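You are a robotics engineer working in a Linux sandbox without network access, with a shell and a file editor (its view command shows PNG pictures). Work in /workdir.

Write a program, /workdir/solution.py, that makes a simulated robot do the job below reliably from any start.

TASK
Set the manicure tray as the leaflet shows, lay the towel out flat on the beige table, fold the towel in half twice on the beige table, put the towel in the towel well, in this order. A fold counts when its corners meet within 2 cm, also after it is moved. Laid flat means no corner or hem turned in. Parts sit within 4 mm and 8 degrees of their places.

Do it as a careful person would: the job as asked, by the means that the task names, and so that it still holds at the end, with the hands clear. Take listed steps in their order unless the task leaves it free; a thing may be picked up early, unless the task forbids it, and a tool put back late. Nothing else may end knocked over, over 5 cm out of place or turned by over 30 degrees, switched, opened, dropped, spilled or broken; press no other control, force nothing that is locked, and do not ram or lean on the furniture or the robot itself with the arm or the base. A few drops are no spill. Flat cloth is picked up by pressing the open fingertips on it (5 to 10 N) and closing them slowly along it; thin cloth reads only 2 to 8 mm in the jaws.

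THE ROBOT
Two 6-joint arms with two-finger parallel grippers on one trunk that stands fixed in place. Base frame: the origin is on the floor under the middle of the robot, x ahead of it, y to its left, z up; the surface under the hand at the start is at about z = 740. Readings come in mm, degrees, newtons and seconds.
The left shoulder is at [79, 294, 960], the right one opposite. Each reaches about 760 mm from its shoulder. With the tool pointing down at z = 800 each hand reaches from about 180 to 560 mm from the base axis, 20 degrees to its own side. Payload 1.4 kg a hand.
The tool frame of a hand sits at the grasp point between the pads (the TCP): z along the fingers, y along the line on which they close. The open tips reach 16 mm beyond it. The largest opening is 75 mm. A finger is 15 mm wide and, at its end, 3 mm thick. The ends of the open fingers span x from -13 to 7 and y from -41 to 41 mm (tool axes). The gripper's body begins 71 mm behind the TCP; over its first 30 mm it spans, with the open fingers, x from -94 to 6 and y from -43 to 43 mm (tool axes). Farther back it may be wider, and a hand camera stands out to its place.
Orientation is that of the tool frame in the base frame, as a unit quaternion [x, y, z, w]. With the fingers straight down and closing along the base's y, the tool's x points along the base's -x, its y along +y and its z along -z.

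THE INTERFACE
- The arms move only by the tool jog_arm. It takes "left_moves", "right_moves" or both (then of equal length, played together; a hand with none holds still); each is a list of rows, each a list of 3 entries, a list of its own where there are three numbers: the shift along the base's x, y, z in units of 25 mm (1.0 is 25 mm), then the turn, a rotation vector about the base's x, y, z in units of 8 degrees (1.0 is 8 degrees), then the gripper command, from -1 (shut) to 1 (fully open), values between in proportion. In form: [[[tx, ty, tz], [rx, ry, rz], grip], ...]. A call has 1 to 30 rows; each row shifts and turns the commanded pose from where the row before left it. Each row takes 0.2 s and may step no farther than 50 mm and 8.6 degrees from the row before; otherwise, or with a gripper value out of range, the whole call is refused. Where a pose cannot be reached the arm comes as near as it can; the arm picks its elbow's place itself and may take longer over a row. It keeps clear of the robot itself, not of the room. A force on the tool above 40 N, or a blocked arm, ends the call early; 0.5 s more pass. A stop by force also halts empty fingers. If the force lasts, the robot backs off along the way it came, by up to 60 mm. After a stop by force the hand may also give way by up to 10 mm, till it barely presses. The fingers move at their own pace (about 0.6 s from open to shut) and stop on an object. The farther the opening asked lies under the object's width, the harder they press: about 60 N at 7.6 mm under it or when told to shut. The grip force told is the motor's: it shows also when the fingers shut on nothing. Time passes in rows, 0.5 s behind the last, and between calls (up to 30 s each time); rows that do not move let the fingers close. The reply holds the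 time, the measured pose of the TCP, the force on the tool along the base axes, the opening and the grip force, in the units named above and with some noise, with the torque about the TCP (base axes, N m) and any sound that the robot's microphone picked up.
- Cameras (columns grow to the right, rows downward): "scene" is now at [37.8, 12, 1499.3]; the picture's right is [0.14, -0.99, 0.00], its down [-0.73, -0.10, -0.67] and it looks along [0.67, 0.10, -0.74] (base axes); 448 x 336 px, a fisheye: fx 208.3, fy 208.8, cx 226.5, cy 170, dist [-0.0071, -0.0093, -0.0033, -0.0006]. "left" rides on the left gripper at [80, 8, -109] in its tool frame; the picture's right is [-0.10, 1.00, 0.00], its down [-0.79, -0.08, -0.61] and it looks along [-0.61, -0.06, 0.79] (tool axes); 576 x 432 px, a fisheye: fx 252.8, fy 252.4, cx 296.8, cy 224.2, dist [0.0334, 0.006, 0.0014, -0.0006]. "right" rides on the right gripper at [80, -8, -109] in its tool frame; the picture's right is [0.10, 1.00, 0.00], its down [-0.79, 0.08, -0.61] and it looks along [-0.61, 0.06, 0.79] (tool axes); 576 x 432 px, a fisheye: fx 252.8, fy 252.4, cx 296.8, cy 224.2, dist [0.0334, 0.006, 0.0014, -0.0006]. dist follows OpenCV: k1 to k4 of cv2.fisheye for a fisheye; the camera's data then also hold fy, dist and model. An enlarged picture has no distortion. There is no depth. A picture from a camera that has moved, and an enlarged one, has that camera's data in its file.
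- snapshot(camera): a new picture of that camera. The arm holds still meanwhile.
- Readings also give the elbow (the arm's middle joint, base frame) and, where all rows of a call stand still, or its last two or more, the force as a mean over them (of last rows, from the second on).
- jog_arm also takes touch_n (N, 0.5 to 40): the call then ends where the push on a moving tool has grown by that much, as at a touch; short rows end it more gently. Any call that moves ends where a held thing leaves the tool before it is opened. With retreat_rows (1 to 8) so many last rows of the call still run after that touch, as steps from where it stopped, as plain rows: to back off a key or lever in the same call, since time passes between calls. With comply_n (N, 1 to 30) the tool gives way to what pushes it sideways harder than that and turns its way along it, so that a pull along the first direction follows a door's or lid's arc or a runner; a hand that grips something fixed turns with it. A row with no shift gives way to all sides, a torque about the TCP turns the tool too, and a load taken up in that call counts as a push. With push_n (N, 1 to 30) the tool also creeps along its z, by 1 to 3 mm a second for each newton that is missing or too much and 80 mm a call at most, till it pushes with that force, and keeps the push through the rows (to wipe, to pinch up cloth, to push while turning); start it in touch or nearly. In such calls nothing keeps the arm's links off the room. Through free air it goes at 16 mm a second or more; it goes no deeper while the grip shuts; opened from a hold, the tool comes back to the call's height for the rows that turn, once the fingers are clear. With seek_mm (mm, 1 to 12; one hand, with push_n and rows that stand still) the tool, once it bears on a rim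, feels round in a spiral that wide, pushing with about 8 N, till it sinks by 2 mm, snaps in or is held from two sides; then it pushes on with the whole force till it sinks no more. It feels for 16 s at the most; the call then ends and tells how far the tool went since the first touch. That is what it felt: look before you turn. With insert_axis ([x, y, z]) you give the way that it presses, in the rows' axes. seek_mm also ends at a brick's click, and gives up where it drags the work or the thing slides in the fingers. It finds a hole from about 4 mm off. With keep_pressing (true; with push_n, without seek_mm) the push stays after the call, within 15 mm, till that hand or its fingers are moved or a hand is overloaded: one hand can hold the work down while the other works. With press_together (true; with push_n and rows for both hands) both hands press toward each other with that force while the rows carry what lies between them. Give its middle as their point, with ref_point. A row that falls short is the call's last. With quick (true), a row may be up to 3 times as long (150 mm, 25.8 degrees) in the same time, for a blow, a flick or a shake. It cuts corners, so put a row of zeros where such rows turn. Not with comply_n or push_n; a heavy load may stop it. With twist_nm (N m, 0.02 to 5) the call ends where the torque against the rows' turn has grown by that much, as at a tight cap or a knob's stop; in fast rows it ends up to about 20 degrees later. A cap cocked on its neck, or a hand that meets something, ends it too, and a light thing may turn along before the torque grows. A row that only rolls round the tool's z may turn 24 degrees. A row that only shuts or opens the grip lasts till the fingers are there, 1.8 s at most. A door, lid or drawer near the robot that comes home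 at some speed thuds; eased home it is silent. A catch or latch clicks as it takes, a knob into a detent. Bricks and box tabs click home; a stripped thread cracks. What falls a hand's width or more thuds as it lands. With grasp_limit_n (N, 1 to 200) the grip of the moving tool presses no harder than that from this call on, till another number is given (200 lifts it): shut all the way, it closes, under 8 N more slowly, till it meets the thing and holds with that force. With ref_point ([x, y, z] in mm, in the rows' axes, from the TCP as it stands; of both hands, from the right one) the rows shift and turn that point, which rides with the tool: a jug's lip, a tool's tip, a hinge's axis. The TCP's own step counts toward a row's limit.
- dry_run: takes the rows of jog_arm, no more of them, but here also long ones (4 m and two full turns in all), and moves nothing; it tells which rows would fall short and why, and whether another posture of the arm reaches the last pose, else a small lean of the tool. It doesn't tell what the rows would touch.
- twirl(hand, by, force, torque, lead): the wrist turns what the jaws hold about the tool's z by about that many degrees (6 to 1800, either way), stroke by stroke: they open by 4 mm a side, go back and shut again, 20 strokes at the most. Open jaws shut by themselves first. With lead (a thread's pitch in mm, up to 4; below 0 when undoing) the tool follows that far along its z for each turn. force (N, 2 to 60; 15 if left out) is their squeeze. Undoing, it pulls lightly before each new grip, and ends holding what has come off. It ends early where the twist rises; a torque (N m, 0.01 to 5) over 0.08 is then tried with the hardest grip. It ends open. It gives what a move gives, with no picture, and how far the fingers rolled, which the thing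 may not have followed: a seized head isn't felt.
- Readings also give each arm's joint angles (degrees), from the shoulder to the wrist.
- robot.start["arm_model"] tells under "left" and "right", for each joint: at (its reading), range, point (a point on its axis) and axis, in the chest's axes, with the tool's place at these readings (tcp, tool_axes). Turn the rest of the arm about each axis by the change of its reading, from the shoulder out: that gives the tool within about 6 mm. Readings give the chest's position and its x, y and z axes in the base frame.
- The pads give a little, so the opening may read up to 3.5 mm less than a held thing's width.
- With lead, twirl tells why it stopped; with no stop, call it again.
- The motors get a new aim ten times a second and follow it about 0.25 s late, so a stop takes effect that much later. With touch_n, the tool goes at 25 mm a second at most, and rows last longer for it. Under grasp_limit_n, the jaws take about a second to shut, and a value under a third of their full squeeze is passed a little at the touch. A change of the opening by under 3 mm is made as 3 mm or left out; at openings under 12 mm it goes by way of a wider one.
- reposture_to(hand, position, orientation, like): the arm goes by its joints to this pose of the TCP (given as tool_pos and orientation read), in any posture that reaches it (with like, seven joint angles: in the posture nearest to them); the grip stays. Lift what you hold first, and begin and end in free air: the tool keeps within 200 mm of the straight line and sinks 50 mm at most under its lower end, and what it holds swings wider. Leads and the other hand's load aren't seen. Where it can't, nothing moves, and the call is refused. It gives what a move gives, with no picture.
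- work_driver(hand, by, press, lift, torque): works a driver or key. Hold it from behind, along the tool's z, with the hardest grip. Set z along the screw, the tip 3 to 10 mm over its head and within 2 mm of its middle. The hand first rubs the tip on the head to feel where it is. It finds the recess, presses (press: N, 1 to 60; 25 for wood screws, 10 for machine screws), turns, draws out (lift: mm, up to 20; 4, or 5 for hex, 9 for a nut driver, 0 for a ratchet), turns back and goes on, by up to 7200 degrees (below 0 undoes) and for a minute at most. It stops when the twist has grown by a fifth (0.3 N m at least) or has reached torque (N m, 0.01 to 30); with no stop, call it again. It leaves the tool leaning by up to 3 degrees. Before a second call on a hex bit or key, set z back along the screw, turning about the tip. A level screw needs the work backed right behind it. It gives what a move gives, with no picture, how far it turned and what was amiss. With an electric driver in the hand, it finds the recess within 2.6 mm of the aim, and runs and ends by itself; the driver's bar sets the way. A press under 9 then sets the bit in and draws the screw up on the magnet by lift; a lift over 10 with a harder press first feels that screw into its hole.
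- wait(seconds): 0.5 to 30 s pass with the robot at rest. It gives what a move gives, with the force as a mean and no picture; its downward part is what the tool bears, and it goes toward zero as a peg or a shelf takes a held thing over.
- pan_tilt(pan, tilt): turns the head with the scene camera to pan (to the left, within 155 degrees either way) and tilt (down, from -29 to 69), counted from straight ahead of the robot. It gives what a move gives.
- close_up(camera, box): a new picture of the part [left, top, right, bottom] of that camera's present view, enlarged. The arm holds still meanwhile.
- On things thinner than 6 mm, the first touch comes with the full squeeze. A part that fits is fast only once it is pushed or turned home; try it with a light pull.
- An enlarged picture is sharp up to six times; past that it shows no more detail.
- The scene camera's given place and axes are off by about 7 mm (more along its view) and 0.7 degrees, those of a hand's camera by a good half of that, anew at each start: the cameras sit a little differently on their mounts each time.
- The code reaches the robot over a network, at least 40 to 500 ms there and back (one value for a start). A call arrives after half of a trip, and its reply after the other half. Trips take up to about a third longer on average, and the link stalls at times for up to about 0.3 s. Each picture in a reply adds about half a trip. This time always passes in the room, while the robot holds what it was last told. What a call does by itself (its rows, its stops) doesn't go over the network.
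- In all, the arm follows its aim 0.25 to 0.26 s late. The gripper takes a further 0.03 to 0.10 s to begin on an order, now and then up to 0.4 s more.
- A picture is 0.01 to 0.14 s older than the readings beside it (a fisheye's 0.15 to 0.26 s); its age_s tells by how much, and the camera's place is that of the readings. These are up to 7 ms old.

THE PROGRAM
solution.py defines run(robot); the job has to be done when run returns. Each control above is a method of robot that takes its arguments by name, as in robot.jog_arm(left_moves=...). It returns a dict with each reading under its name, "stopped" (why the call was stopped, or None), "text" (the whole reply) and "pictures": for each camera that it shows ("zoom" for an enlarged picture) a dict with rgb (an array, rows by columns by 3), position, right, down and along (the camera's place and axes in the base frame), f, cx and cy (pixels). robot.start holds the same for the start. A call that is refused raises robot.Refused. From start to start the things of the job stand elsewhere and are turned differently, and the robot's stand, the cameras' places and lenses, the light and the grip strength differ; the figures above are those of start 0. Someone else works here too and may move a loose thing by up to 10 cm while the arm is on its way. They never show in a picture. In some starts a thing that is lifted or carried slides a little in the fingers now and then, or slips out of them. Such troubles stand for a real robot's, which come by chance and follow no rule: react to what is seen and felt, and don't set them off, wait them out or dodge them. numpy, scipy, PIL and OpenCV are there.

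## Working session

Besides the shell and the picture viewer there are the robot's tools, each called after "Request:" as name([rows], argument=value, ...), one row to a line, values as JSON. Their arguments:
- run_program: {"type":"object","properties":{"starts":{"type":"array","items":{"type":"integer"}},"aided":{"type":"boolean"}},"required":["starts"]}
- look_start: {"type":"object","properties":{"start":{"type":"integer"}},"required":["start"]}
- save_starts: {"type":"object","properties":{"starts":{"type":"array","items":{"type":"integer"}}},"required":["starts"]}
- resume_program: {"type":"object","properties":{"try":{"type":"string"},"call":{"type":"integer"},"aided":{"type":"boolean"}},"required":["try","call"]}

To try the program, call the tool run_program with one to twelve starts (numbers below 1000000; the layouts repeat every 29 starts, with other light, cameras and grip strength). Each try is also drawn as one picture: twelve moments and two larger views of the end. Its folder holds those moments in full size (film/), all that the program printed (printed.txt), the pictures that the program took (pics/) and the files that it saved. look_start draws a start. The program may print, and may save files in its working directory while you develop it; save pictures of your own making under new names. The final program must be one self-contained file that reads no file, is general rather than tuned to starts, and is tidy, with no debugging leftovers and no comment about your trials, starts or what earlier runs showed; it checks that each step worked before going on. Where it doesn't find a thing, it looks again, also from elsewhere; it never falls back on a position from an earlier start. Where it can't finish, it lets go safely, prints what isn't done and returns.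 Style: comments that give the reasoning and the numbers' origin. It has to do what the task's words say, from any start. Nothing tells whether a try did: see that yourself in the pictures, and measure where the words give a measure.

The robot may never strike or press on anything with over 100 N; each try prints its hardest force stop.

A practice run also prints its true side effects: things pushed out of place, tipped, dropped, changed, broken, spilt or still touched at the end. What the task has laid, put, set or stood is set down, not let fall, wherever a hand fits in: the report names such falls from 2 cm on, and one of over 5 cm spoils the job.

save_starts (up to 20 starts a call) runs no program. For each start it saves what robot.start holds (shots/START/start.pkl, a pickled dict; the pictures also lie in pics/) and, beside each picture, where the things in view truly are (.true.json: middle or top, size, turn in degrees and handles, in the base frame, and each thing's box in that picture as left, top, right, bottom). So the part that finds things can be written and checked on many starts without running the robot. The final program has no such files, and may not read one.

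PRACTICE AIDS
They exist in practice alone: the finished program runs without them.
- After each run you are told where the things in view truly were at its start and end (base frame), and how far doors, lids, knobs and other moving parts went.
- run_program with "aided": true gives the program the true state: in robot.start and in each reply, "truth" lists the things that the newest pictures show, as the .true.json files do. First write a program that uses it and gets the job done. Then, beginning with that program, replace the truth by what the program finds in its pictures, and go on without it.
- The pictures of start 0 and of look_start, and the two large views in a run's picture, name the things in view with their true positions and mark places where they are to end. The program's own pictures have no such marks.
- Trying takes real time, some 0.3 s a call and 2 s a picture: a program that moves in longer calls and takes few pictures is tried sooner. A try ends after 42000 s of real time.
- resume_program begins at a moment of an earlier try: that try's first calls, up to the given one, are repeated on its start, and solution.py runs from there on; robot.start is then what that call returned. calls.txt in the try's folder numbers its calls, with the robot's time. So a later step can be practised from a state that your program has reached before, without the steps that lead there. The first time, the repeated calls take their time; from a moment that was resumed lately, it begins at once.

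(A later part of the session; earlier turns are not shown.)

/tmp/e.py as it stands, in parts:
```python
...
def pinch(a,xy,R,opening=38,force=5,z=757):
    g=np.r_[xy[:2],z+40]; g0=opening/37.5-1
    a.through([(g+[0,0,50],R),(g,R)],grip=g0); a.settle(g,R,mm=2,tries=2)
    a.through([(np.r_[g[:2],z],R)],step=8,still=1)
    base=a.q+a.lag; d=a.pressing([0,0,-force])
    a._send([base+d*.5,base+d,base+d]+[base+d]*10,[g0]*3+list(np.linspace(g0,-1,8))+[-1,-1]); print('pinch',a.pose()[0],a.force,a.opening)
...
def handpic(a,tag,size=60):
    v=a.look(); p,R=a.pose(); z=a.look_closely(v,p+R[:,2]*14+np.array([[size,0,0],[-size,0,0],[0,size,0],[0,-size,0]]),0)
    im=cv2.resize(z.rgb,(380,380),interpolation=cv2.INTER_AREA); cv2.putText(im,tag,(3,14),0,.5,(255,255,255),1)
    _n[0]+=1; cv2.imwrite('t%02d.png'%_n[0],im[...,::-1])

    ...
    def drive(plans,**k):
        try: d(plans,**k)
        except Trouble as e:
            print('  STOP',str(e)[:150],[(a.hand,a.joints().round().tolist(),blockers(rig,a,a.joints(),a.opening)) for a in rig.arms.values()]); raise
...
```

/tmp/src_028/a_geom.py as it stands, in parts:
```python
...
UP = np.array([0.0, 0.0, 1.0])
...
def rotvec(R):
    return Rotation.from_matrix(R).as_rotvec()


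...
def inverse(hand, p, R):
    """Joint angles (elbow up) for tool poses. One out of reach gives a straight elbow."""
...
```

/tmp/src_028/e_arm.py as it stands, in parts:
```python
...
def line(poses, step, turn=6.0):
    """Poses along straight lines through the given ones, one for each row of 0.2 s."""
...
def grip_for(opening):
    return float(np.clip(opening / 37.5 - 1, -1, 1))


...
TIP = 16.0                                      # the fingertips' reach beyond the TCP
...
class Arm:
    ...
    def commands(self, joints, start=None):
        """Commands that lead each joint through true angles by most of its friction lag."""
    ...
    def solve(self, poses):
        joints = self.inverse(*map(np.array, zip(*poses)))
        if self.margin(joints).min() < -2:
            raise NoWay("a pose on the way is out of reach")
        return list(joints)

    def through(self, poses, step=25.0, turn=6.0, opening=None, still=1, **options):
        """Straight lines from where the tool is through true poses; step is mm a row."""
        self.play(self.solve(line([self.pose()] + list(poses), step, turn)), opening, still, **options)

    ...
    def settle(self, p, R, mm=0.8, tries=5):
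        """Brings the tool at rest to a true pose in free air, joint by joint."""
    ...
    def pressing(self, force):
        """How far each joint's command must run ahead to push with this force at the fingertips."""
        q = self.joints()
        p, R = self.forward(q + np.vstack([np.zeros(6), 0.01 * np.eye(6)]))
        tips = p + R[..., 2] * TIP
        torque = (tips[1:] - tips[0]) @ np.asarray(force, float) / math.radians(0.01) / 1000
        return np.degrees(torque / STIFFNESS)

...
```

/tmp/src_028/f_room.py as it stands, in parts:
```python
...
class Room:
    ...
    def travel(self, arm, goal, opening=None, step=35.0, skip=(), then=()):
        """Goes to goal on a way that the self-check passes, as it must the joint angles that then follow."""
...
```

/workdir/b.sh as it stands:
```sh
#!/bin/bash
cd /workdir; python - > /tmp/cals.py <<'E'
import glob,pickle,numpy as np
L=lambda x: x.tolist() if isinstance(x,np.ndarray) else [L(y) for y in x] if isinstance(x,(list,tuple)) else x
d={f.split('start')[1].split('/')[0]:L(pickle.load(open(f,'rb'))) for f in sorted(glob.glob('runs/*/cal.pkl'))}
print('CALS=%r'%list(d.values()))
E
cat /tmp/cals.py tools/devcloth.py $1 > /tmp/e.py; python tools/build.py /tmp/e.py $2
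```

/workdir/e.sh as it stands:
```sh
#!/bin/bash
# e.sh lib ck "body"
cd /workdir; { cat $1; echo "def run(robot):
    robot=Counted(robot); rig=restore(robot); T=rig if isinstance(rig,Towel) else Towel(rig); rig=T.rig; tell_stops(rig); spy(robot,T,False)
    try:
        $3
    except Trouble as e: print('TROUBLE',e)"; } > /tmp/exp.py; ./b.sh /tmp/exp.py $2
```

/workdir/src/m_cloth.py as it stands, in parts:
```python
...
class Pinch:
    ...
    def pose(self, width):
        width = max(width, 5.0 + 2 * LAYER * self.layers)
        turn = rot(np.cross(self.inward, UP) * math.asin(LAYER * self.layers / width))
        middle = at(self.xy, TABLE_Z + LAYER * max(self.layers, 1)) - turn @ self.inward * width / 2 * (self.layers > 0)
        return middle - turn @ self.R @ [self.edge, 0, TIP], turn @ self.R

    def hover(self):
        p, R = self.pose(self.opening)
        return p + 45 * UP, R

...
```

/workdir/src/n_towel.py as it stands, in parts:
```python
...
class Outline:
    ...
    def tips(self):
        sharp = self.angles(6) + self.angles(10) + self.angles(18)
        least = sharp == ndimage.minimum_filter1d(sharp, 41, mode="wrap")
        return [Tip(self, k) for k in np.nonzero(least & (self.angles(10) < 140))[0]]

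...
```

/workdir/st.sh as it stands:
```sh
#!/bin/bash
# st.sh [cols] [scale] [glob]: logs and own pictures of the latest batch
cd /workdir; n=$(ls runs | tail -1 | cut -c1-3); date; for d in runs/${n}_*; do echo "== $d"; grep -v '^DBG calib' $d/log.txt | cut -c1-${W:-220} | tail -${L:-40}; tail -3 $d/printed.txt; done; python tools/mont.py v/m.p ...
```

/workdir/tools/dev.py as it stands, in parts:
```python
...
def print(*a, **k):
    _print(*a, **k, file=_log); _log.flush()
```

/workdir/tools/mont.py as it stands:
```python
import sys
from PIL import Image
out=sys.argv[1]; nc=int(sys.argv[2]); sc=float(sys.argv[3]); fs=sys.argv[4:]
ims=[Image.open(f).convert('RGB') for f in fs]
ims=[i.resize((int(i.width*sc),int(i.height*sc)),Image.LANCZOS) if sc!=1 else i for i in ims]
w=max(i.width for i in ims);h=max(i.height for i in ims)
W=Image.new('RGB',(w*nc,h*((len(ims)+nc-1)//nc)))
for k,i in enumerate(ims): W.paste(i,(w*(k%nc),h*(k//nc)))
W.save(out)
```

View /workdir/v/m2.png

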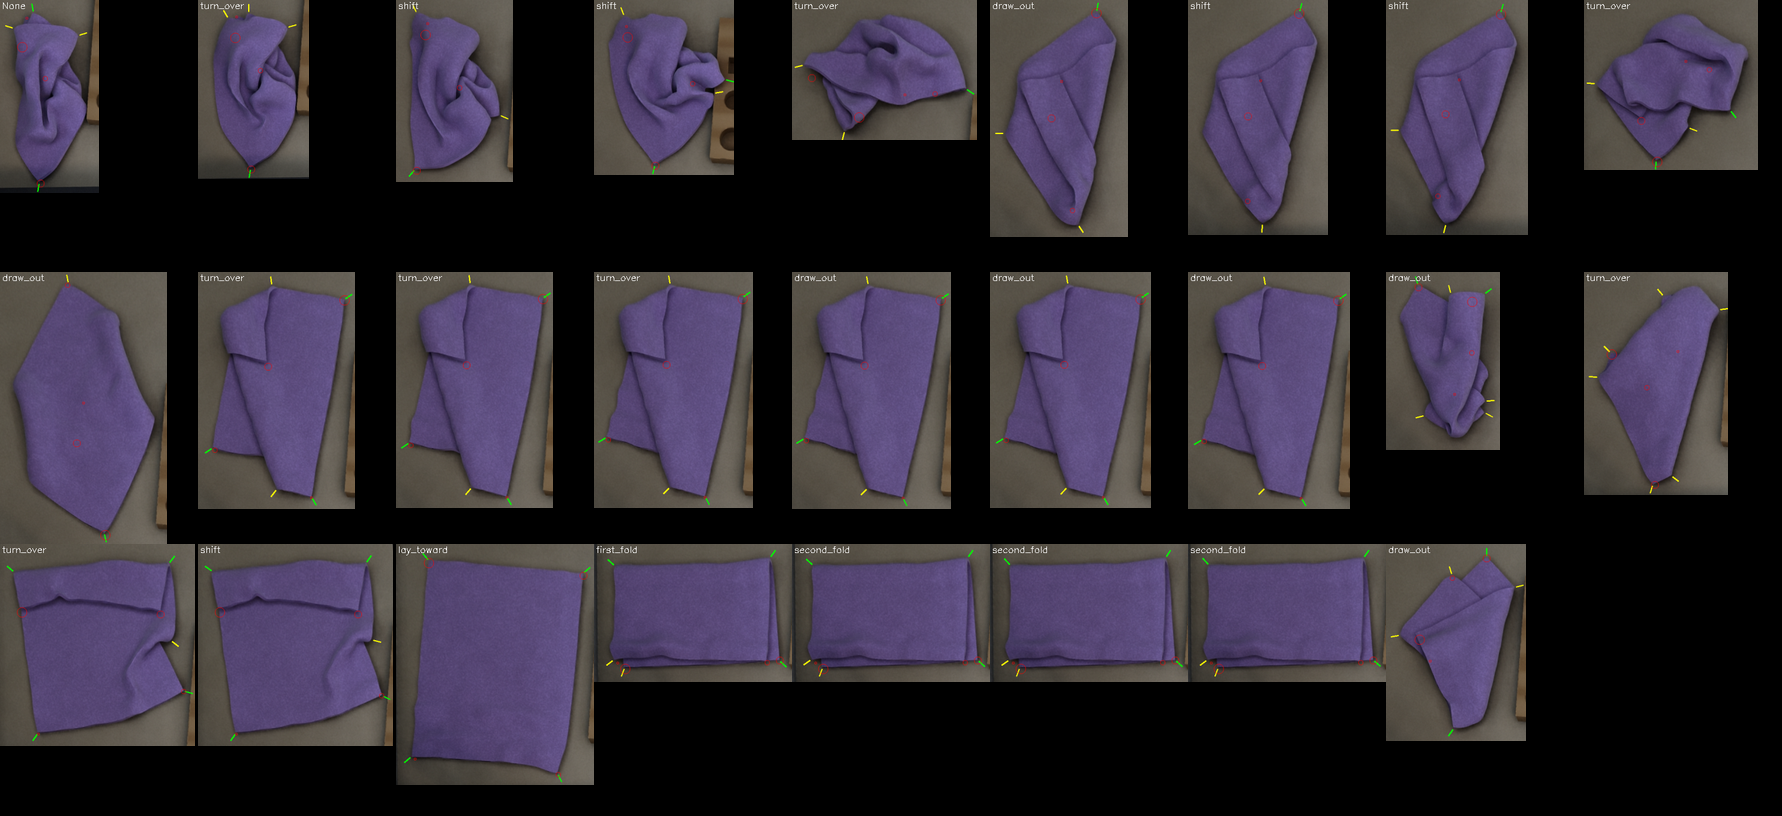

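View /workdir/v/m3.png

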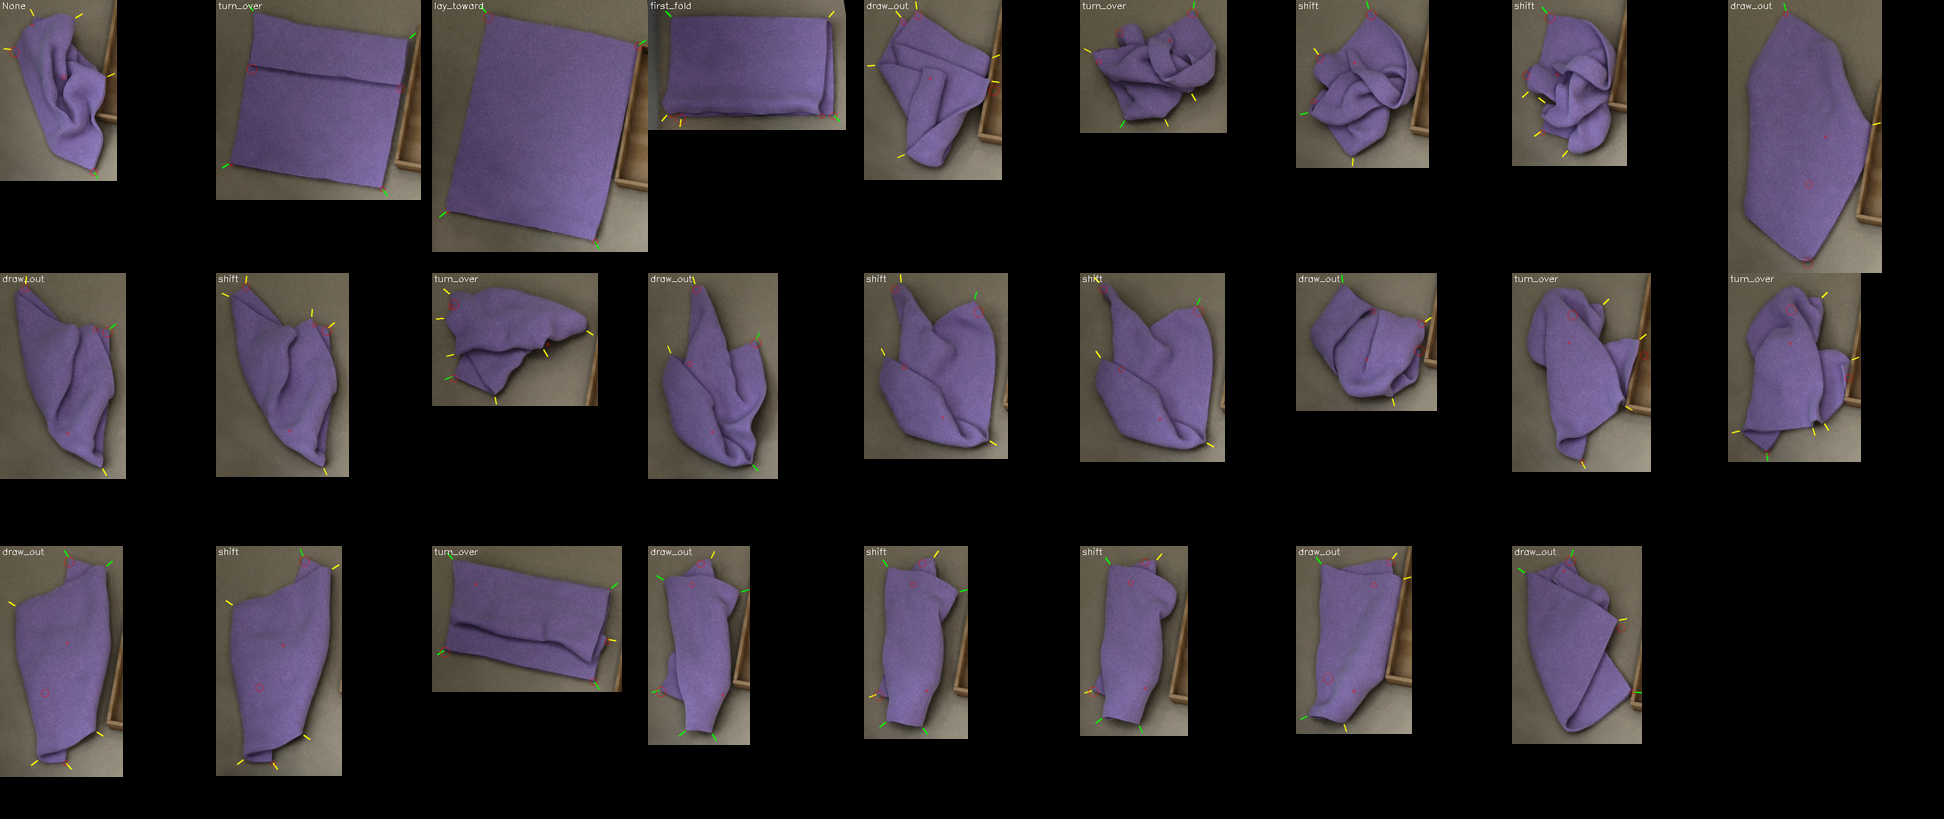

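View /workdir/v/m4.png

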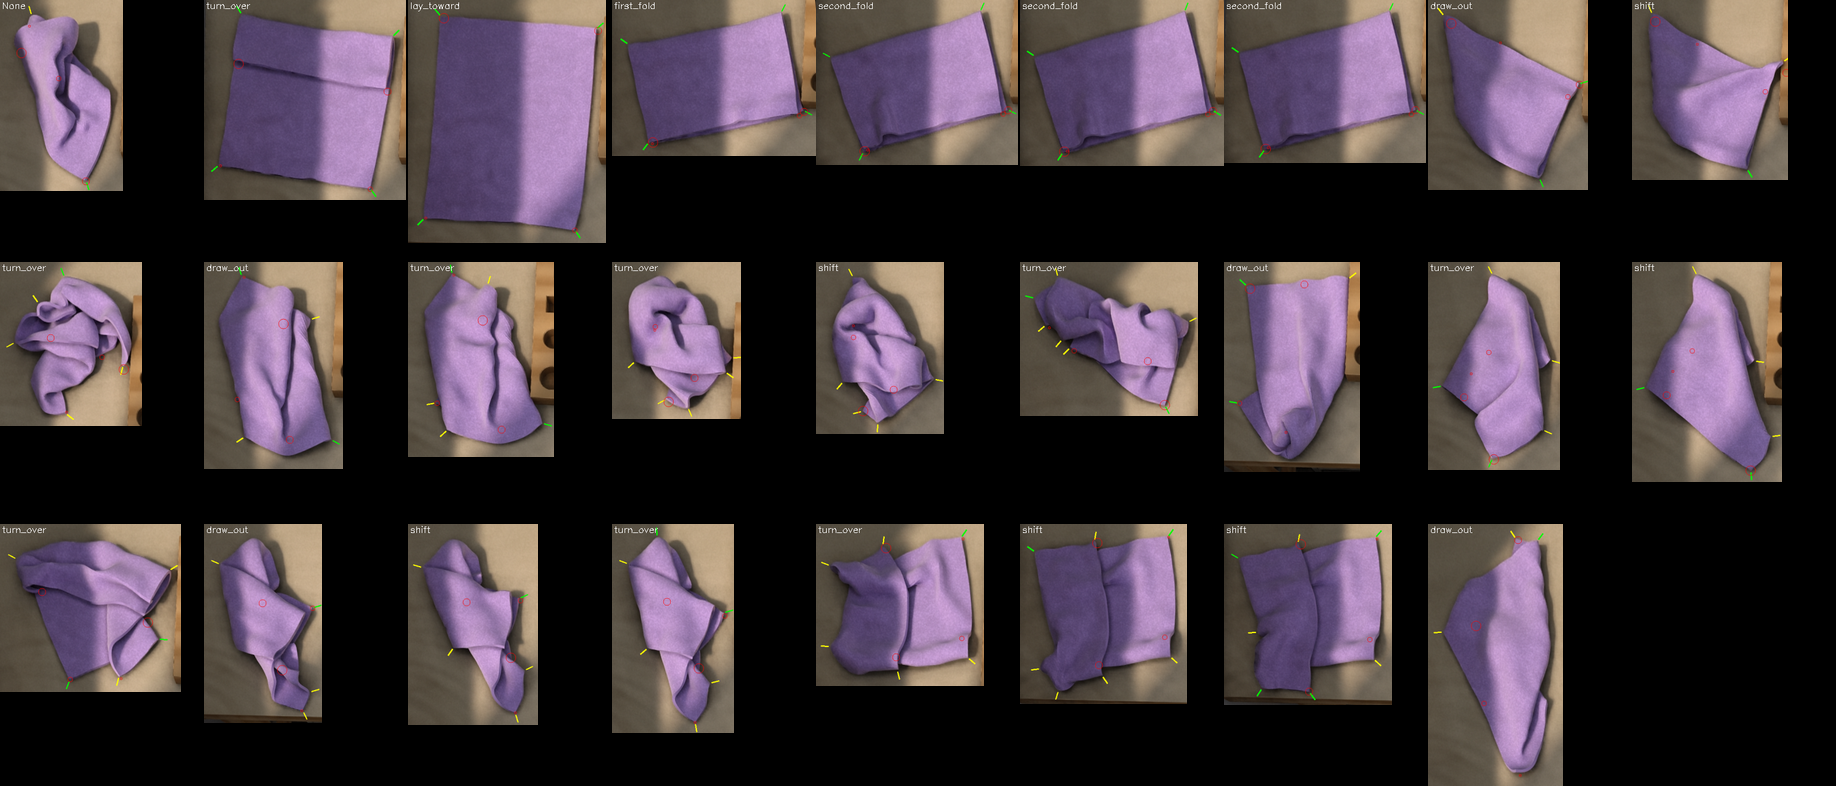

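```bash
cd /workdir && grep -c slipped runs/0*/log.txt | grep -v ':0'; grep -B1 -A4 -m3 'got no cloth' runs/037_start2/log.txt | cut -c1-170 | head -20; grep -h '^ pinch' runs/037_*/log.txt | awk '{w=$NF; for(i=1;i<=NF;i++){if($i=="L")L=$(i+1); if($i=="tilt")t=$(i+1)}; k=$2" L"L" tilt"t; n[k]++; if(w<2)f[k]++} END{for(k in n)print k,n[k],f[k]+0}' | sort | column -c 160; tail -22 runs/037_start2/log.txt | cut -c1-200
```

```text
 pinch left [421.  312.1] L 1 op 68.0 cost 21 yaw -259 tilt 20 -> 0.0
Towel: the left hand got no cloth
turn_over call 239 t 668 [[284, 175, 743], [371, 336, 747], [505, 242, 753], [615, 115, 743]] open 0.61 top 786.0 sides [182 163 168 336] area 539 rect [339. 202.]
 pinch left [412.9 318.7] L 1 op 54.0 cost 16 yaw -97 tilt 0 -> 0.0
 pinch left [419.8 317.8] L 1 op 61.0 cost 15 yaw -257 tilt 20 -> 0.0
 pinch left [426.7 317. ] L 1 op 68.0 cost 12 yaw -257 tilt 10 -> 1.3
Towel: the left hand got no cloth
turn_over call 266 t 745 [[284, 178, 743], [380, 340, 747], [505, 242, 753], [615, 115, 743]] open 0.61 top 785.0 sides [188 158 168 337] area 540 rect [339. 203.]
 pinch left [330.1 204.6] L 1 op 60.0 cost 7 yaw -71 tilt 20 -> 0.0
 pinch left [336.3 207.9] L 1 op 67.0 cost 7 yaw -71 tilt 20 -> 0.0
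 pinch left [342.4 211.3] L 1 op 74.0 cost 6 yaw -71 tilt 10 -> 0.0
Towel: the left hand got no cloth
draw_out call 292 t 808 [[284, 178, 743], [380, 340, 747], [505, 242, 753], [614, 115, 743]] open 0.61 top 785.0 sides [188 158 167 336] area 540 rect [339. 203.]
 pinch left [329.8 205.3] L 1 op 60.0 cost 7 yaw -71 tilt 20 -> 0.0
 pinch left [335.9 208.7] L 1 op 67.0 cost 6 yaw -71 tilt 10 -> 0.0
 pinch left [342. 212.] L 1 op 74.0 cost 5 yaw -71 tilt 10 -> 0.0
shift call 444 t 1221 [[343, 360, 744], [407, 118, 743], [543, 157, 749], [546, 388, 749]] open 0.76 top 763.0 sides [251 141 231 205] area 657 rect [275. 262.]
 pinch left [386.9 353.3] L 1 op 54.0 cost 12 yaw -60 tilt 0 -> 5.2
 pinch right [433.9 157.3] L 1 op 54.0 cost 20 yaw -264 tilt 30 -> 3.6
lay_toward call 472 t 1296 [[261, 404, 749], [235, 166, 743], [567, 123, 746], [589, 381, 743]] open 0.98 top 751.0 sides [239 334 258 328] area 844 rect [338. 261.]
 pinch left [306.2 389.6] L 1 op 54.0 cost 23 yaw -267 tilt 38 -> 6.5
 pinch right [281.4 169.9] L 1 op 54.0 cost 17 yaw 82 tilt 30 -> 4.2
first_fold call 504 t 1387 [[298, 401, 753], [299, 152, 749], [302, 131, 743], [288, 388, 743]] open 0.52 top 762.0 sides [249  22 258  18] area 457 rect [174. 282.]
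   GAPS [249. 270.  16.  21. 237. 258.] [[9, 270], [-2, 21], [0, 0], [-2, 258]] [753 749 743 743]
Towel: the left hand cannot get at the cloth
second_fold call 506 t 1387 [[298, 401, 753], [299, 152, 749], [302, 131, 743], [288, 388, 743]] open 0.52 top 762.0 sides [249  22 258  18] area 457 rect [174. 282.]
   GAPS [249. 270.  16.  21. 237. 258.] [[9, 270], [-2, 21], [0, 0], [-2, 258]] [753 749 743 743]
Towel: the left hand cannot get at the cloth
second_fold call 508 t 1387 [[298, 401, 753], [299, 152, 749], [302, 131, 743], [288, 388, 743]] open 0.52 top 762.0 sides [249  22 258  18] area 457 rect [174. 282.]
   GAPS [249. 270.  16.  21. 237. 258.] [[9, 270], [-2, 21], [0, 0], [-1, 258]] [753 749 743 743]
Towel: the left hand cannot get at the cloth
second_fold call 510 t 1387 [[298, 401, 753], [299, 152, 749], [302, 131, 743], [288, 388, 743]] open 0.52 top 762.0 sides [249  22 258  18] area 457 rect [174. 282.]
   GAPS [249. 270.  16.  21. 237. 258.] [[9, 270], [-2, 21], [0, 0], [-2, 258]] [753 749 743 743]
 pinch left [424.6 370.4] L 1 op 60.0 cost 35 yaw -257 tilt 38 -> 6.5
draw_out call 527 t 1442 [[388, 258, 771], [526, 221, 744], [559, 163, 743], [423, 276, 758]] open 0.37 top 778.0 sides [146  66 177  41] area 301 rect [235. 204.]
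 pinch left [437.  280.6] L 0 op 48.0 cost 0 yaw -260 tilt 0 -> 7.3
 pinch right [318.2 188.6] L 1 op 54.0 cost 36 yaw 48 tilt 38 -> 8.3
TROUBLE the towel would not lie flat and foldbash: column: command not found
```

```bash
cd /workdir && ls runs/037_start2 | head -5; sed -n '212,226p' runs/037_start2/calls.txt | cut -c1-330; grep -h '^ pinch' runs/037_*/log.txt | awk '{w=$NF; for(i=1;i<=NF;i++){if($i=="L")L=$(i+1); if($i=="tilt")t=$(i+1)}; k=$2"_L"L"_t"t; n[k]++; if(w<2)f[k]++} END{for(k in n)printf "%s:%d/%d ",k,f[k]+0,n[k]}' | tr ' ' '\n' | sort | tr '\n' ' '; for s in 2 11 16 19 25 26; do echo; echo $s $(grep '^ pinch left.*L 1' runs/037_start$s/log.txt | awk '{print $NF}') / $(grep '^ pinch right.*L 1' runs/037_start$s/log.txt | awk '{print $NF}'); done; python - <<'E'
import pickle,glob,numpy as np
np.set_printoptions(precision=1,suppress=True,linewidth=200)
for f in sorted(glob.glob('runs/*/cal.pkl')):
    d=pickle.load(open(f,'rb')); print(f.split('/')[1],d[2][0][:6],d[2][0][18:26])
E
```

```text
calls.txt
ck_101.pkl
ck_114.pkl
ck_128.pkl
ck_161.pkl
212 593.0 s dry_run
213 598.6 s jog_arm
214 598.9 s snapshot
215 601.4 s jog_arm
216 602.7 s jog_arm
217 603.9 s jog_arm
218 611.4 s jog_arm
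219 614.6 s jog_arm
220 615.0 s dry_run
221 616.7 s jog_arm
222 618.7 s jog_arm
223 620.0 s jog_arm
224 621.2 s jog_arm
225 628.0 s jog_arm
226 631.5 s jog_arm
left_L0_t0:1/17 left_L0_t10:0/4 left_L0_t20:1/4 left_L0_t30:0/6 left_L0_t38:0/1 left_L1_t0:1/17 left_L1_t10:7/14 left_L1_t20:7/14 left_L1_t30:0/3 left_L1_t38:0/2 left_L1_t44:0/2 left_L1_t49:0/1 left_L2_t0:2/3 left_L2_t10:1/10 left_L2_t49:0/1 left_L4_t0:0/3 right_L0_t10:0/1 right_L0_t30:0/3 right_L0_t38:0/1 right_L0_t44:3/5 right_L0_t49:0/3 right_L1_t10:0/1 right_L1_t20:0/5 right_L1_t30:2/10 right_L1_t38:0/6 right_L1_t44:3/5 right_L1_t49:0/1 
2 3.6 7.0 2.3 3.4 0.0 0.0 0.0 0.0 0.0 1.3 0.0 0.0 0.0 0.0 0.0 0.0 0.0 0.0 0.0 3.6 3.9 5.2 6.5 6.5 / 0.0 8.6 2.6 3.6 4.2 8.3

11 6.4 4.0 4.4 7.2 4.0 7.2 5.2 6.0 8.4 4.4 3.6 4.4 10.4 7.2 / 6.4 4.4 6.4

16 4.2 4.6 / 3.4 3.8 6.5

19 4.0 4.3 / 5.9 5.9 4.0

25 3.8 3.8 8.2 5.0 4.1 6.6 6.8 7.2 3.6 / 3.8 4.1 4.4 6.2 0.0 0.0 0.0 4.1 0.0 4.7

26 4.4 4.1 / 5.8 4.1 4.4
018_start0 [-1.3  0.6 -0.8 -1.4  0.   2.9] [-3.   3.1 -1.3  0.2 -1.  -1.3 -2.9 -2.9]
018_start2 [ 0.8  0.7  0.3  1.9  1.  -1.7] [ 2.4 -0.7 -0.4 -0.  -1.1 -0.7 -1.3  2.2]
018_start25 [-1.4  0.2 -0.8 -1.7  0.5 -3. ] [-3.6  0.8 -3.8 -0.2 -0.8  2.6  0.7 -4.9]
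018_start7 [-0.5  1.3  0.5 -0.2 -1.  -3.2] [-1.9  1.2  1.   0.  -1.6  1.5  3.1 -4.6]
023_start27 [ 0.7  0.6  0.2  0.7  0.4 -1.7] [ 2.7 -0.4 -0.3 -0.  -0.7 -3.  -2.3  5.5]
025_start21 [0.1 0.3 0.  2.8 2.3 1.5] [ 2.2  1.  -6.2 -0.1 -1.1 -1.2 -2.6  0.7]
026_start11 [ 0.   0.4 -0.1  0.3  2.5 -0.2] [ 2.1 -1.4 -2.5 -0.4 -0.9  3.   2.3 -2.4]
026_start16 [ 1.2  0.8 -0.8  1.7 -0.4  2.9] [ 2.1  2.2 -2.2 -0.1 -0.7 -7.3  0.4 10.6]
026_start19 [ 0.3  0.8 -0.   0.5 -0.1 -1.5] [ 0.7 -0.9  0.9 -0.1 -0.8  6.8 -0.3 -1.2]
026_start26 [ 1.2  1.2 -0.3  3.8 -0.4  0. ] [ 1.4  1.2 -2.1 -0.1 -1.2 -0.9 -0.3  0. ]
```

```bash
cd /workdir && cat > /tmp/lib.py <<'E'
def pinch_dbg(T,arm,pinch,force=6.0,pics=True):
    T.rig.room.travel(arm, arm.inverse(*pinch.hover()), pinch.opening)
    p, R = pinch.pose(pinch.opening)
    arm.through([(p + 12 * UP, R)], step=12.0)
    arm.settle(p + 12 * UP, R, mm=1.5, tries=2)
    way = arm.commands(arm.solve(line([arm.pose(), (p, R)], 4.0)))
    push = arm.pressing([0, 0, -force])
    def tell(tag):
        pp,RR=arm.pose(); tips=[pp+RR@[pinch.edge,s*arm.opening/2,TIP] for s in (-1,1)]; tips.sort(key=lambda t:t[:2]@pinch.inward[:2])
        print('  ',tag,'outer z %.1f inner z %.1f'%(tips[0][2],tips[1][2]),'op',arm.opening,'F',arm.force,'lag',arm.lag,'rot err',np.degrees(rotvec(RR@pinch.pose(arm.opening)[1].T)))
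        if pics: handpic(arm,tag,45)
    widths = list(np.arange(pinch.opening - 4, 4, -4.0)) + [0.0] * 3
    closing = arm.commands(arm.solve([pinch.pose(mm) for mm in widths]), arm.inverse(p, R))
    drive({arm: (way + [way[-1] + push * k for k in (0.5, 1, 1)], [grip_for(pinch.opening)] * (3 + len(way)))}, grasp_limit_n=200); tell('pressed')
    h=6
    drive({arm: ([q + push for q in closing[:h]], [grip_for(mm) for mm in widths[:h]])}); tell('half')
    drive({arm: ([q + push for q in closing[h:]], [grip_for(mm) for mm in widths[h:]])}); tell('shut')
    T.hands.held[arm]=pinch
E
./e.sh /tmp/lib.py runs/037_start2/ck_211.pkl "o=T.look(); tip=min(o.tips(),key=lambda t:t.xy[0]); hold=T.tip_hold(tip); p=T.hands.pinches(T.left,*hold)[0]; print(p.xy,p.yaw,p.pitch,T.left.fix); pinch_dbg(T,T.left,p)"
```

```text
(no output)
```

Request:
resume_program(try="037_start2", call=211, aided=true)

```text
start 2: the program ran to its end; ended at 620 s after 18 calls; force stops 0; side effects: set towel is still touched; picture: runs/038_start2/film.png
truly, at the start (base frame, mm): manicure tray middle [395.0, -58.0, 752.0], turned -5.0 degrees; hand lotion bottle middle [490.0, -350.0, 797.0], turned 58.0 degrees; cleanser bottle middle [382.0, -529.0, 782.0], turned 90.0 degrees; shine block middle [285.0, -410.0, 790.0], turned -176.0 degrees; salon file middle [466.0, -303.0, 805.0], turned -89.0 degrees; soaking cup middle [197.0, -516.0, 761.0], turned 81.0 degrees; cuticle cream jar middle [536.0, -460.0, 762.0], turned -140.0 degrees; dappen pot middle [444.0, -489.0, 758.0], turned -60.0 degrees; cuticle pusher middle [319.0, -385.0, 806.0], turned -89.0 degrees; towel middle [360.0, 171.0, 764.0], its own corners [[473.0, 206.0, 745.0], [372.0, 177.0,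 743.0], [197.0, 188.0, 755.0], [425.0, 215.0, 757.0]], 28% lying open; beige table top [577.0, -490.0, 740.0], turned -90.0 degrees; towel well top [390.0, -120.0, 746.0], turned -5.0 degrees; manicure board middle [354.0, -344.0, 754.0], turned -89.0 degrees
truly, at the end (base frame, mm): manicure tray middle [395.0, -58.0, 752.0], turned -5.0 degrees; hand lotion bottle middle [490.0, -350.0, 797.0], turned 58.0 degrees; cleanser bottle middle [382.0, -529.0, 782.0], turned 90.0 degrees; shine block middle [285.0, -410.0, 790.0], turned -176.0 degrees; salon file middle [466.0, -303.0, 805.0], turned -89.0 degrees; soaking cup middle [197.0, -516.0, 761.0], turned 81.0 degrees; cuticle cream jar middle [536.0, -460.0, 762.0], turned -140.0 degrees; dappen pot middle [444.0, -489.0, 758.0], turned -60.0 degrees; cuticle pusher middle [319.0, -385.0, 806.0], turned -89.0 degrees; towel middle [484.0, 226.0, 750.0], its own corners [[293.0, 167.0, 743.0], [376.0, 325.0, 748.0], [514.0, 233.0, 753.0], [622.0, 104.0, 743.0]], 61% lying open; towel well top [390.0, -120.0, 746.0], turned -5.0 degrees
```

```bash
cd /workdir && W=260 ./st.sh 4 1.0
```

```text
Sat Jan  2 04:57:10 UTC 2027
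== runs/038_start2
None call 215 t 593 [[286, 170, 743], [365, 332, 748], [505, 242, 753], [615, 115, 743]] open 0.61 top 786.0 sides [179 165 168 333] area 541 rect [337. 202.]
[330.8 198.5] -68.06413642663594 20 [ 0.8  0.7  0.3  1.9  1.  -1.7 -0.2 -0.1  0.  -0.  -0.1 -0.1  0.   0.4  0.3 -0.8 -0.6  0.2  2.4 -0.7 -0.4 -0.  -1.1 -0.7 -1.3  2.2 -0.4 -0.5  0. ]
   pressed outer z 750.3 inner z 752.3 op 60.1 F [-0.5  1.6  2. ] lag [ 2.5  5.3  1.2 -6.8 -2.3 -3.9] rot err [4.2 2.8 1.6]
   half outer z 749.8 inner z 751.8 op 35.9 F [-3.1 -0.1  1.5] lag [ 3.1  4.9  0.3 -7.2 -2.3 -5. ] rot err [3.9 3.4 2. ]
   shut outer z 750.0 inner z 750.0 op 0.0 F [ 3.8 -0.5  0.1] lag [ 2.4  4.1  1.3 -8.4 -2.3 -3.9] rot err [3.4 3.4 2.8]
```

View /workdir/v/m.png

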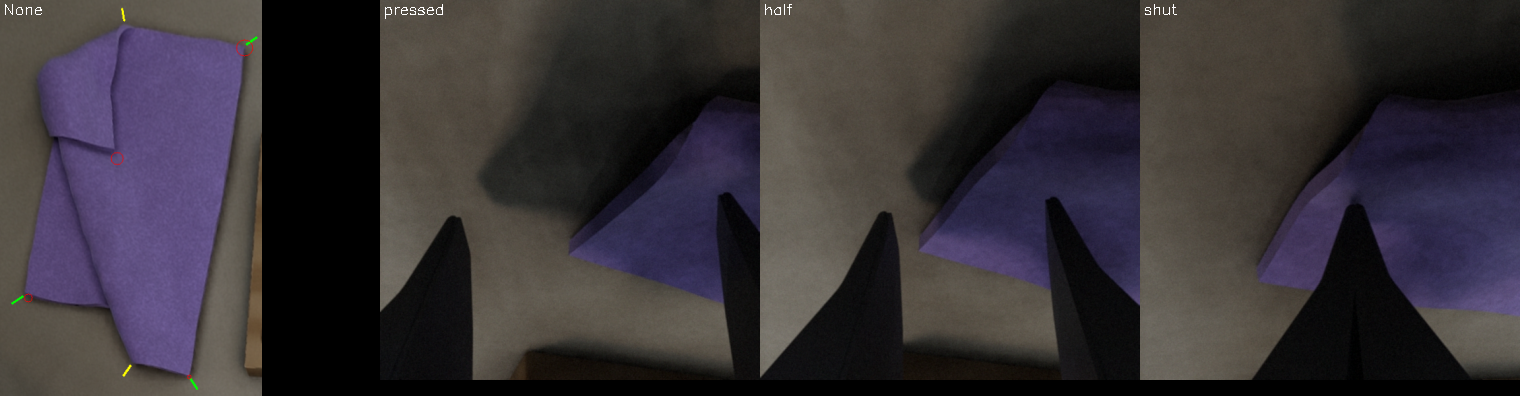

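```bash
cd /workdir && cat > /tmp/lag.py <<'E'
import pickle,glob,sys,numpy as np
np.set_printoptions(precision=1,suppress=True,linewidth=200)
def arms(o,out):
    if isinstance(o,tuple) and o[0]=='@obj':
        if o[1]=='Arm': out[o[3]['hand']]=o[3]['lag']
        for v in o[3].values(): arms(v,out)
    elif isinstance(o,tuple) and o[0]=='@dict':
        for k,v in o[1]: arms(v,out)
    return out
for d in sys.argv[1:]:
    last=None
    for f in sorted(glob.glob(d+'/ck_[0-9]*.pkl'),key=lambda f:int(f.split('_')[-1][:-4])):
        n,o=pickle.load(open(f,'rb')); a=arms(o,{}); v=np.r_[a['left'],a['right']]
        if last is None or np.abs(v-last).max()>2.2: print(d[-7:],n,a['left'],a['right'])
        last=v
E
python /tmp/lag.py runs/037_start*; awk '$1>=161 && $1<=211 {printf "%s:%s ",$1,$4}' runs/037_start2/calls.txt; echo; grep -c reposture runs/037_*/calls.txt
```

```text
start11 9 [-0.2 -0.7  1.1 -1.5 -0.1 -0.6] [-0.8 -0.3 -0.7 -1.3  0.9 -0.6]
start11 37 [-0.6 -0.5  1.1 -1.5  0.1 -0.8] [-1.3 -0.1  0.8  1.   0.6 -0.6]
start11 66 [-0.  -0.2 -1.   1.  -0.5 -0.9] [ 0.2 -0.4  0.8  1.1  0.  -0.9]
start11 279 [-0.4 -0.6  1.3 -1.3 -0.1 -0.9] [ 2.  -0.4  1.1  0.9 -1.6 -1.6]
start11 311 [ 0.6 -0.4 -0.7  0.9 -0.4  0.7] [ 2.  -0.4  1.1  0.9 -1.6 -1.6]
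start11 384 [-1.3 -0.1 -0.9  0.9  2.1  1.2] [ 0.2 -0.3  0.8  1.1  0.2  0.6]
start16 9 [-0.1 -0.5  1.3 -1.5 -0.3 -0.8] [ 0.4 -0.3 -0.8 -1.4 -0.5 -0.8]
start16 68 [-0.7 -0.3 -0.9  1.1  0.3  1. ] [-0.1 -0.3  0.7  1.1 -0.3 -0.7]
start19 9 [-1.4 -0.2  1.  -1.5  1.  -0.3] [-0.2 -0.5 -0.7 -1.5 -0.4 -0.8]
start19 37 [-0.7 -0.6  1.3  0.7  0.3 -0.8] [ 1.1 -0.2  0.5  1.2 -2.2 -1.1]
_start2 9 [ 0.9  0.3  0.2 -1.   0.2 -0.8] [-1.1 -0.1 -1.  -1.2  0.7 -0.4]
_start2 30 [-0.9 -0.1 -0.8  1.1  1.4  0.7] [ 2.1 -0.6 -0.6  0.9 -1.8 -1.4]
_start2 56 [-0.9 -0.  -1.2  1.4  1.5 -0.6] [ 2.1 -0.6 -0.6  0.9 -1.8 -1.4]
_start2 101 [-2.4 -0.2 -0.6  0.9  3.5 -0.1] [ 1.1 -0.7  1.4  0.7 -1.9 -0.9]
_start2 114 [ 0.2 -0.1 -1.1  1.3  0.  -0.8] [ 1.1 -0.7  1.4  0.7 -1.9 -0.9]
_start2 161 [-3.1 -4.3  9.1 -4.1  2.7 -1. ] [-1.  -0.2  0.7  1.1  1.3  0.8]
_start2 211 [ 3.2 -4.8 10.7 -9.2 -3.1 -2.9] [-1.3 -0.4  1.   1.1  1.5 -0.6]
_start2 239 [ 3.7 -4.9  9.3 -6.8 -3.6 -3.4] [-1.3 -0.4  1.   1.1  1.5 -0.6]
_start2 344 [ 1.9 -5.4 10.2 -7.2 -1.6 -1.4] [-1.3 -0.4  1.   1.1  1.5 -0.6]
_start2 403 [-0.7 -0.1 -0.7  1.1  0.7 -0.5] [-0.5 -0.1 -0.9  1.  -0.1  1. ]
_start2 444 [-0.3  0.2 -0.9  1.6  1.   0.9] [ 1.5 -0.1  0.3  1.4 -1.3  0.4]
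_start2 472 [-0.6 -0.1 -1.   1.3  0.3  0.8] [-2.  -0.4 -0.9  1.2  2.5 -0.3]
start25 9 [ 1.1 -0.1  0.2 -1.  -0.2 -0.8] [ 0.9  0.3 -1.1 -1.4 -0.2 -1. ]
start25 41 [ 1.1 -0.3  0.6 -1.1 -0.8 -1. ] [ 0.2  0.3 -0.   1.4 -1.2 -1.1]
start25 70 [-0.3  0.1 -1.3  1.3 -0.3 -0.7] [-0.3 -0.1  0.5  1.5  0.5 -0.8]
start25 105 [-9.1 -4.3  5.2 -6.5  8.1  3.3] [-2.5  0.   0.9  1.   3.1 -0.4]
start25 120 [ 2.3 -0.  -0.9  1.  -1.7 -0.1] [-2.5  0.   0.9  1.   3.1 -0.4]
start25 133 [-1.1 -0.6 -0.4  0.9  1.8  1. ] [-2.5  0.   0.9  1.   3.1 -0.4]
start25 205 [-1.2 -0.5  1.3 -1.8  1.5  1.1] [-1.6  0.2  1.1  1.7  1.4 -1.4]
start25 221 [ 0.5 -0.7 -0.6  1.2 -0.2 -1. ] [-1.6  0.2  1.1  1.7  1.4 -1.4]
start25 305 [ 2.1  0.2 -1.  -1.3 -1.5 -1.4] [-0.3 -0.1  1.8  2.   0.2 -2.1]
start25 333 [-0.4 -0.1  0.5 -1.  -0.4 -0.6] [-3.9  0.   1.8  1.9  2.7 -1.5]
start25 463 [-0.4 -0.   0.8 -1.6 -0.2 -0.5] [-2.6 -0.1  2.9  3.  -0.1 -3.1]
start25 489 [-1.5 -0.  -0.6  0.7  1.9 -0.1] [-2.6 -0.1  2.9  3.  -0.1 -3.1]
start25 523 [ 1.2 -0.1  0.7 -1.2 -0.6 -1.1] [-1.2 -0.   1.   0.5  0.6 -0.5]
start25 553 [ 1.5  0.1 -1.1  1.1 -1.5  0.3] [-1.2 -0.   1.   0.5  0.6 -0.5]
start26 9 [ 0.2 -0.5  0.9 -1.3 -0.  -1. ] [ 0.6 -0.5 -0.8 -1.2 -0.4 -0.8]
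start26 36 [-0.8 -0.2  0.9 -1.1 -0.2 -0.9] [-0.2 -0.1  0.7  1.1 -0.1 -0.6]
start26 99 [-7.7 -4.8  5.2 -3.4  6.   2.3] [-0.2 -0.3  0.7  1.1 -0.3 -0.5]
161:close_up 162:dry_run 163:jog_arm 164:snapshot 165:jog_arm 166:jog_arm 167:jog_arm 168:jog_arm 169:dry_run 170:jog_arm 171:dry_run 172:jog_arm 173:jog_arm 174:jog_arm 175:dry_run 176:jog_arm 177:snapshot 178:close_up 179:dry_run 180:jog_arm 181:snapshot 182:jog_arm 183:jog_arm 184:jog_arm 185:jog_arm 186:dry_run 187:jog_arm 188:snapshot 189:jog_arm 190:jog_arm 191:jog_arm 192:jog_arm 193:reposture_to 194:jog_arm 195:dry_run 196:jog_arm 197:dry_run 198:jog_arm 199:dry_run 200:jog_arm 201:jog_arm 202:jog_arm 203:dry_run 204:jog_arm 205:dry_run 206:jog_arm 207:jog_arm 208:dry_run 209:jog_arm 210:snapshot 211:close_up 
runs/037_start11/calls.txt:5
runs/037_start16/calls.txt:3
runs/037_start19/calls.txt:0
runs/037_start2/calls.txt:9
runs/037_start25/calls.txt:13
runs/037_start26/calls.txt:1
```

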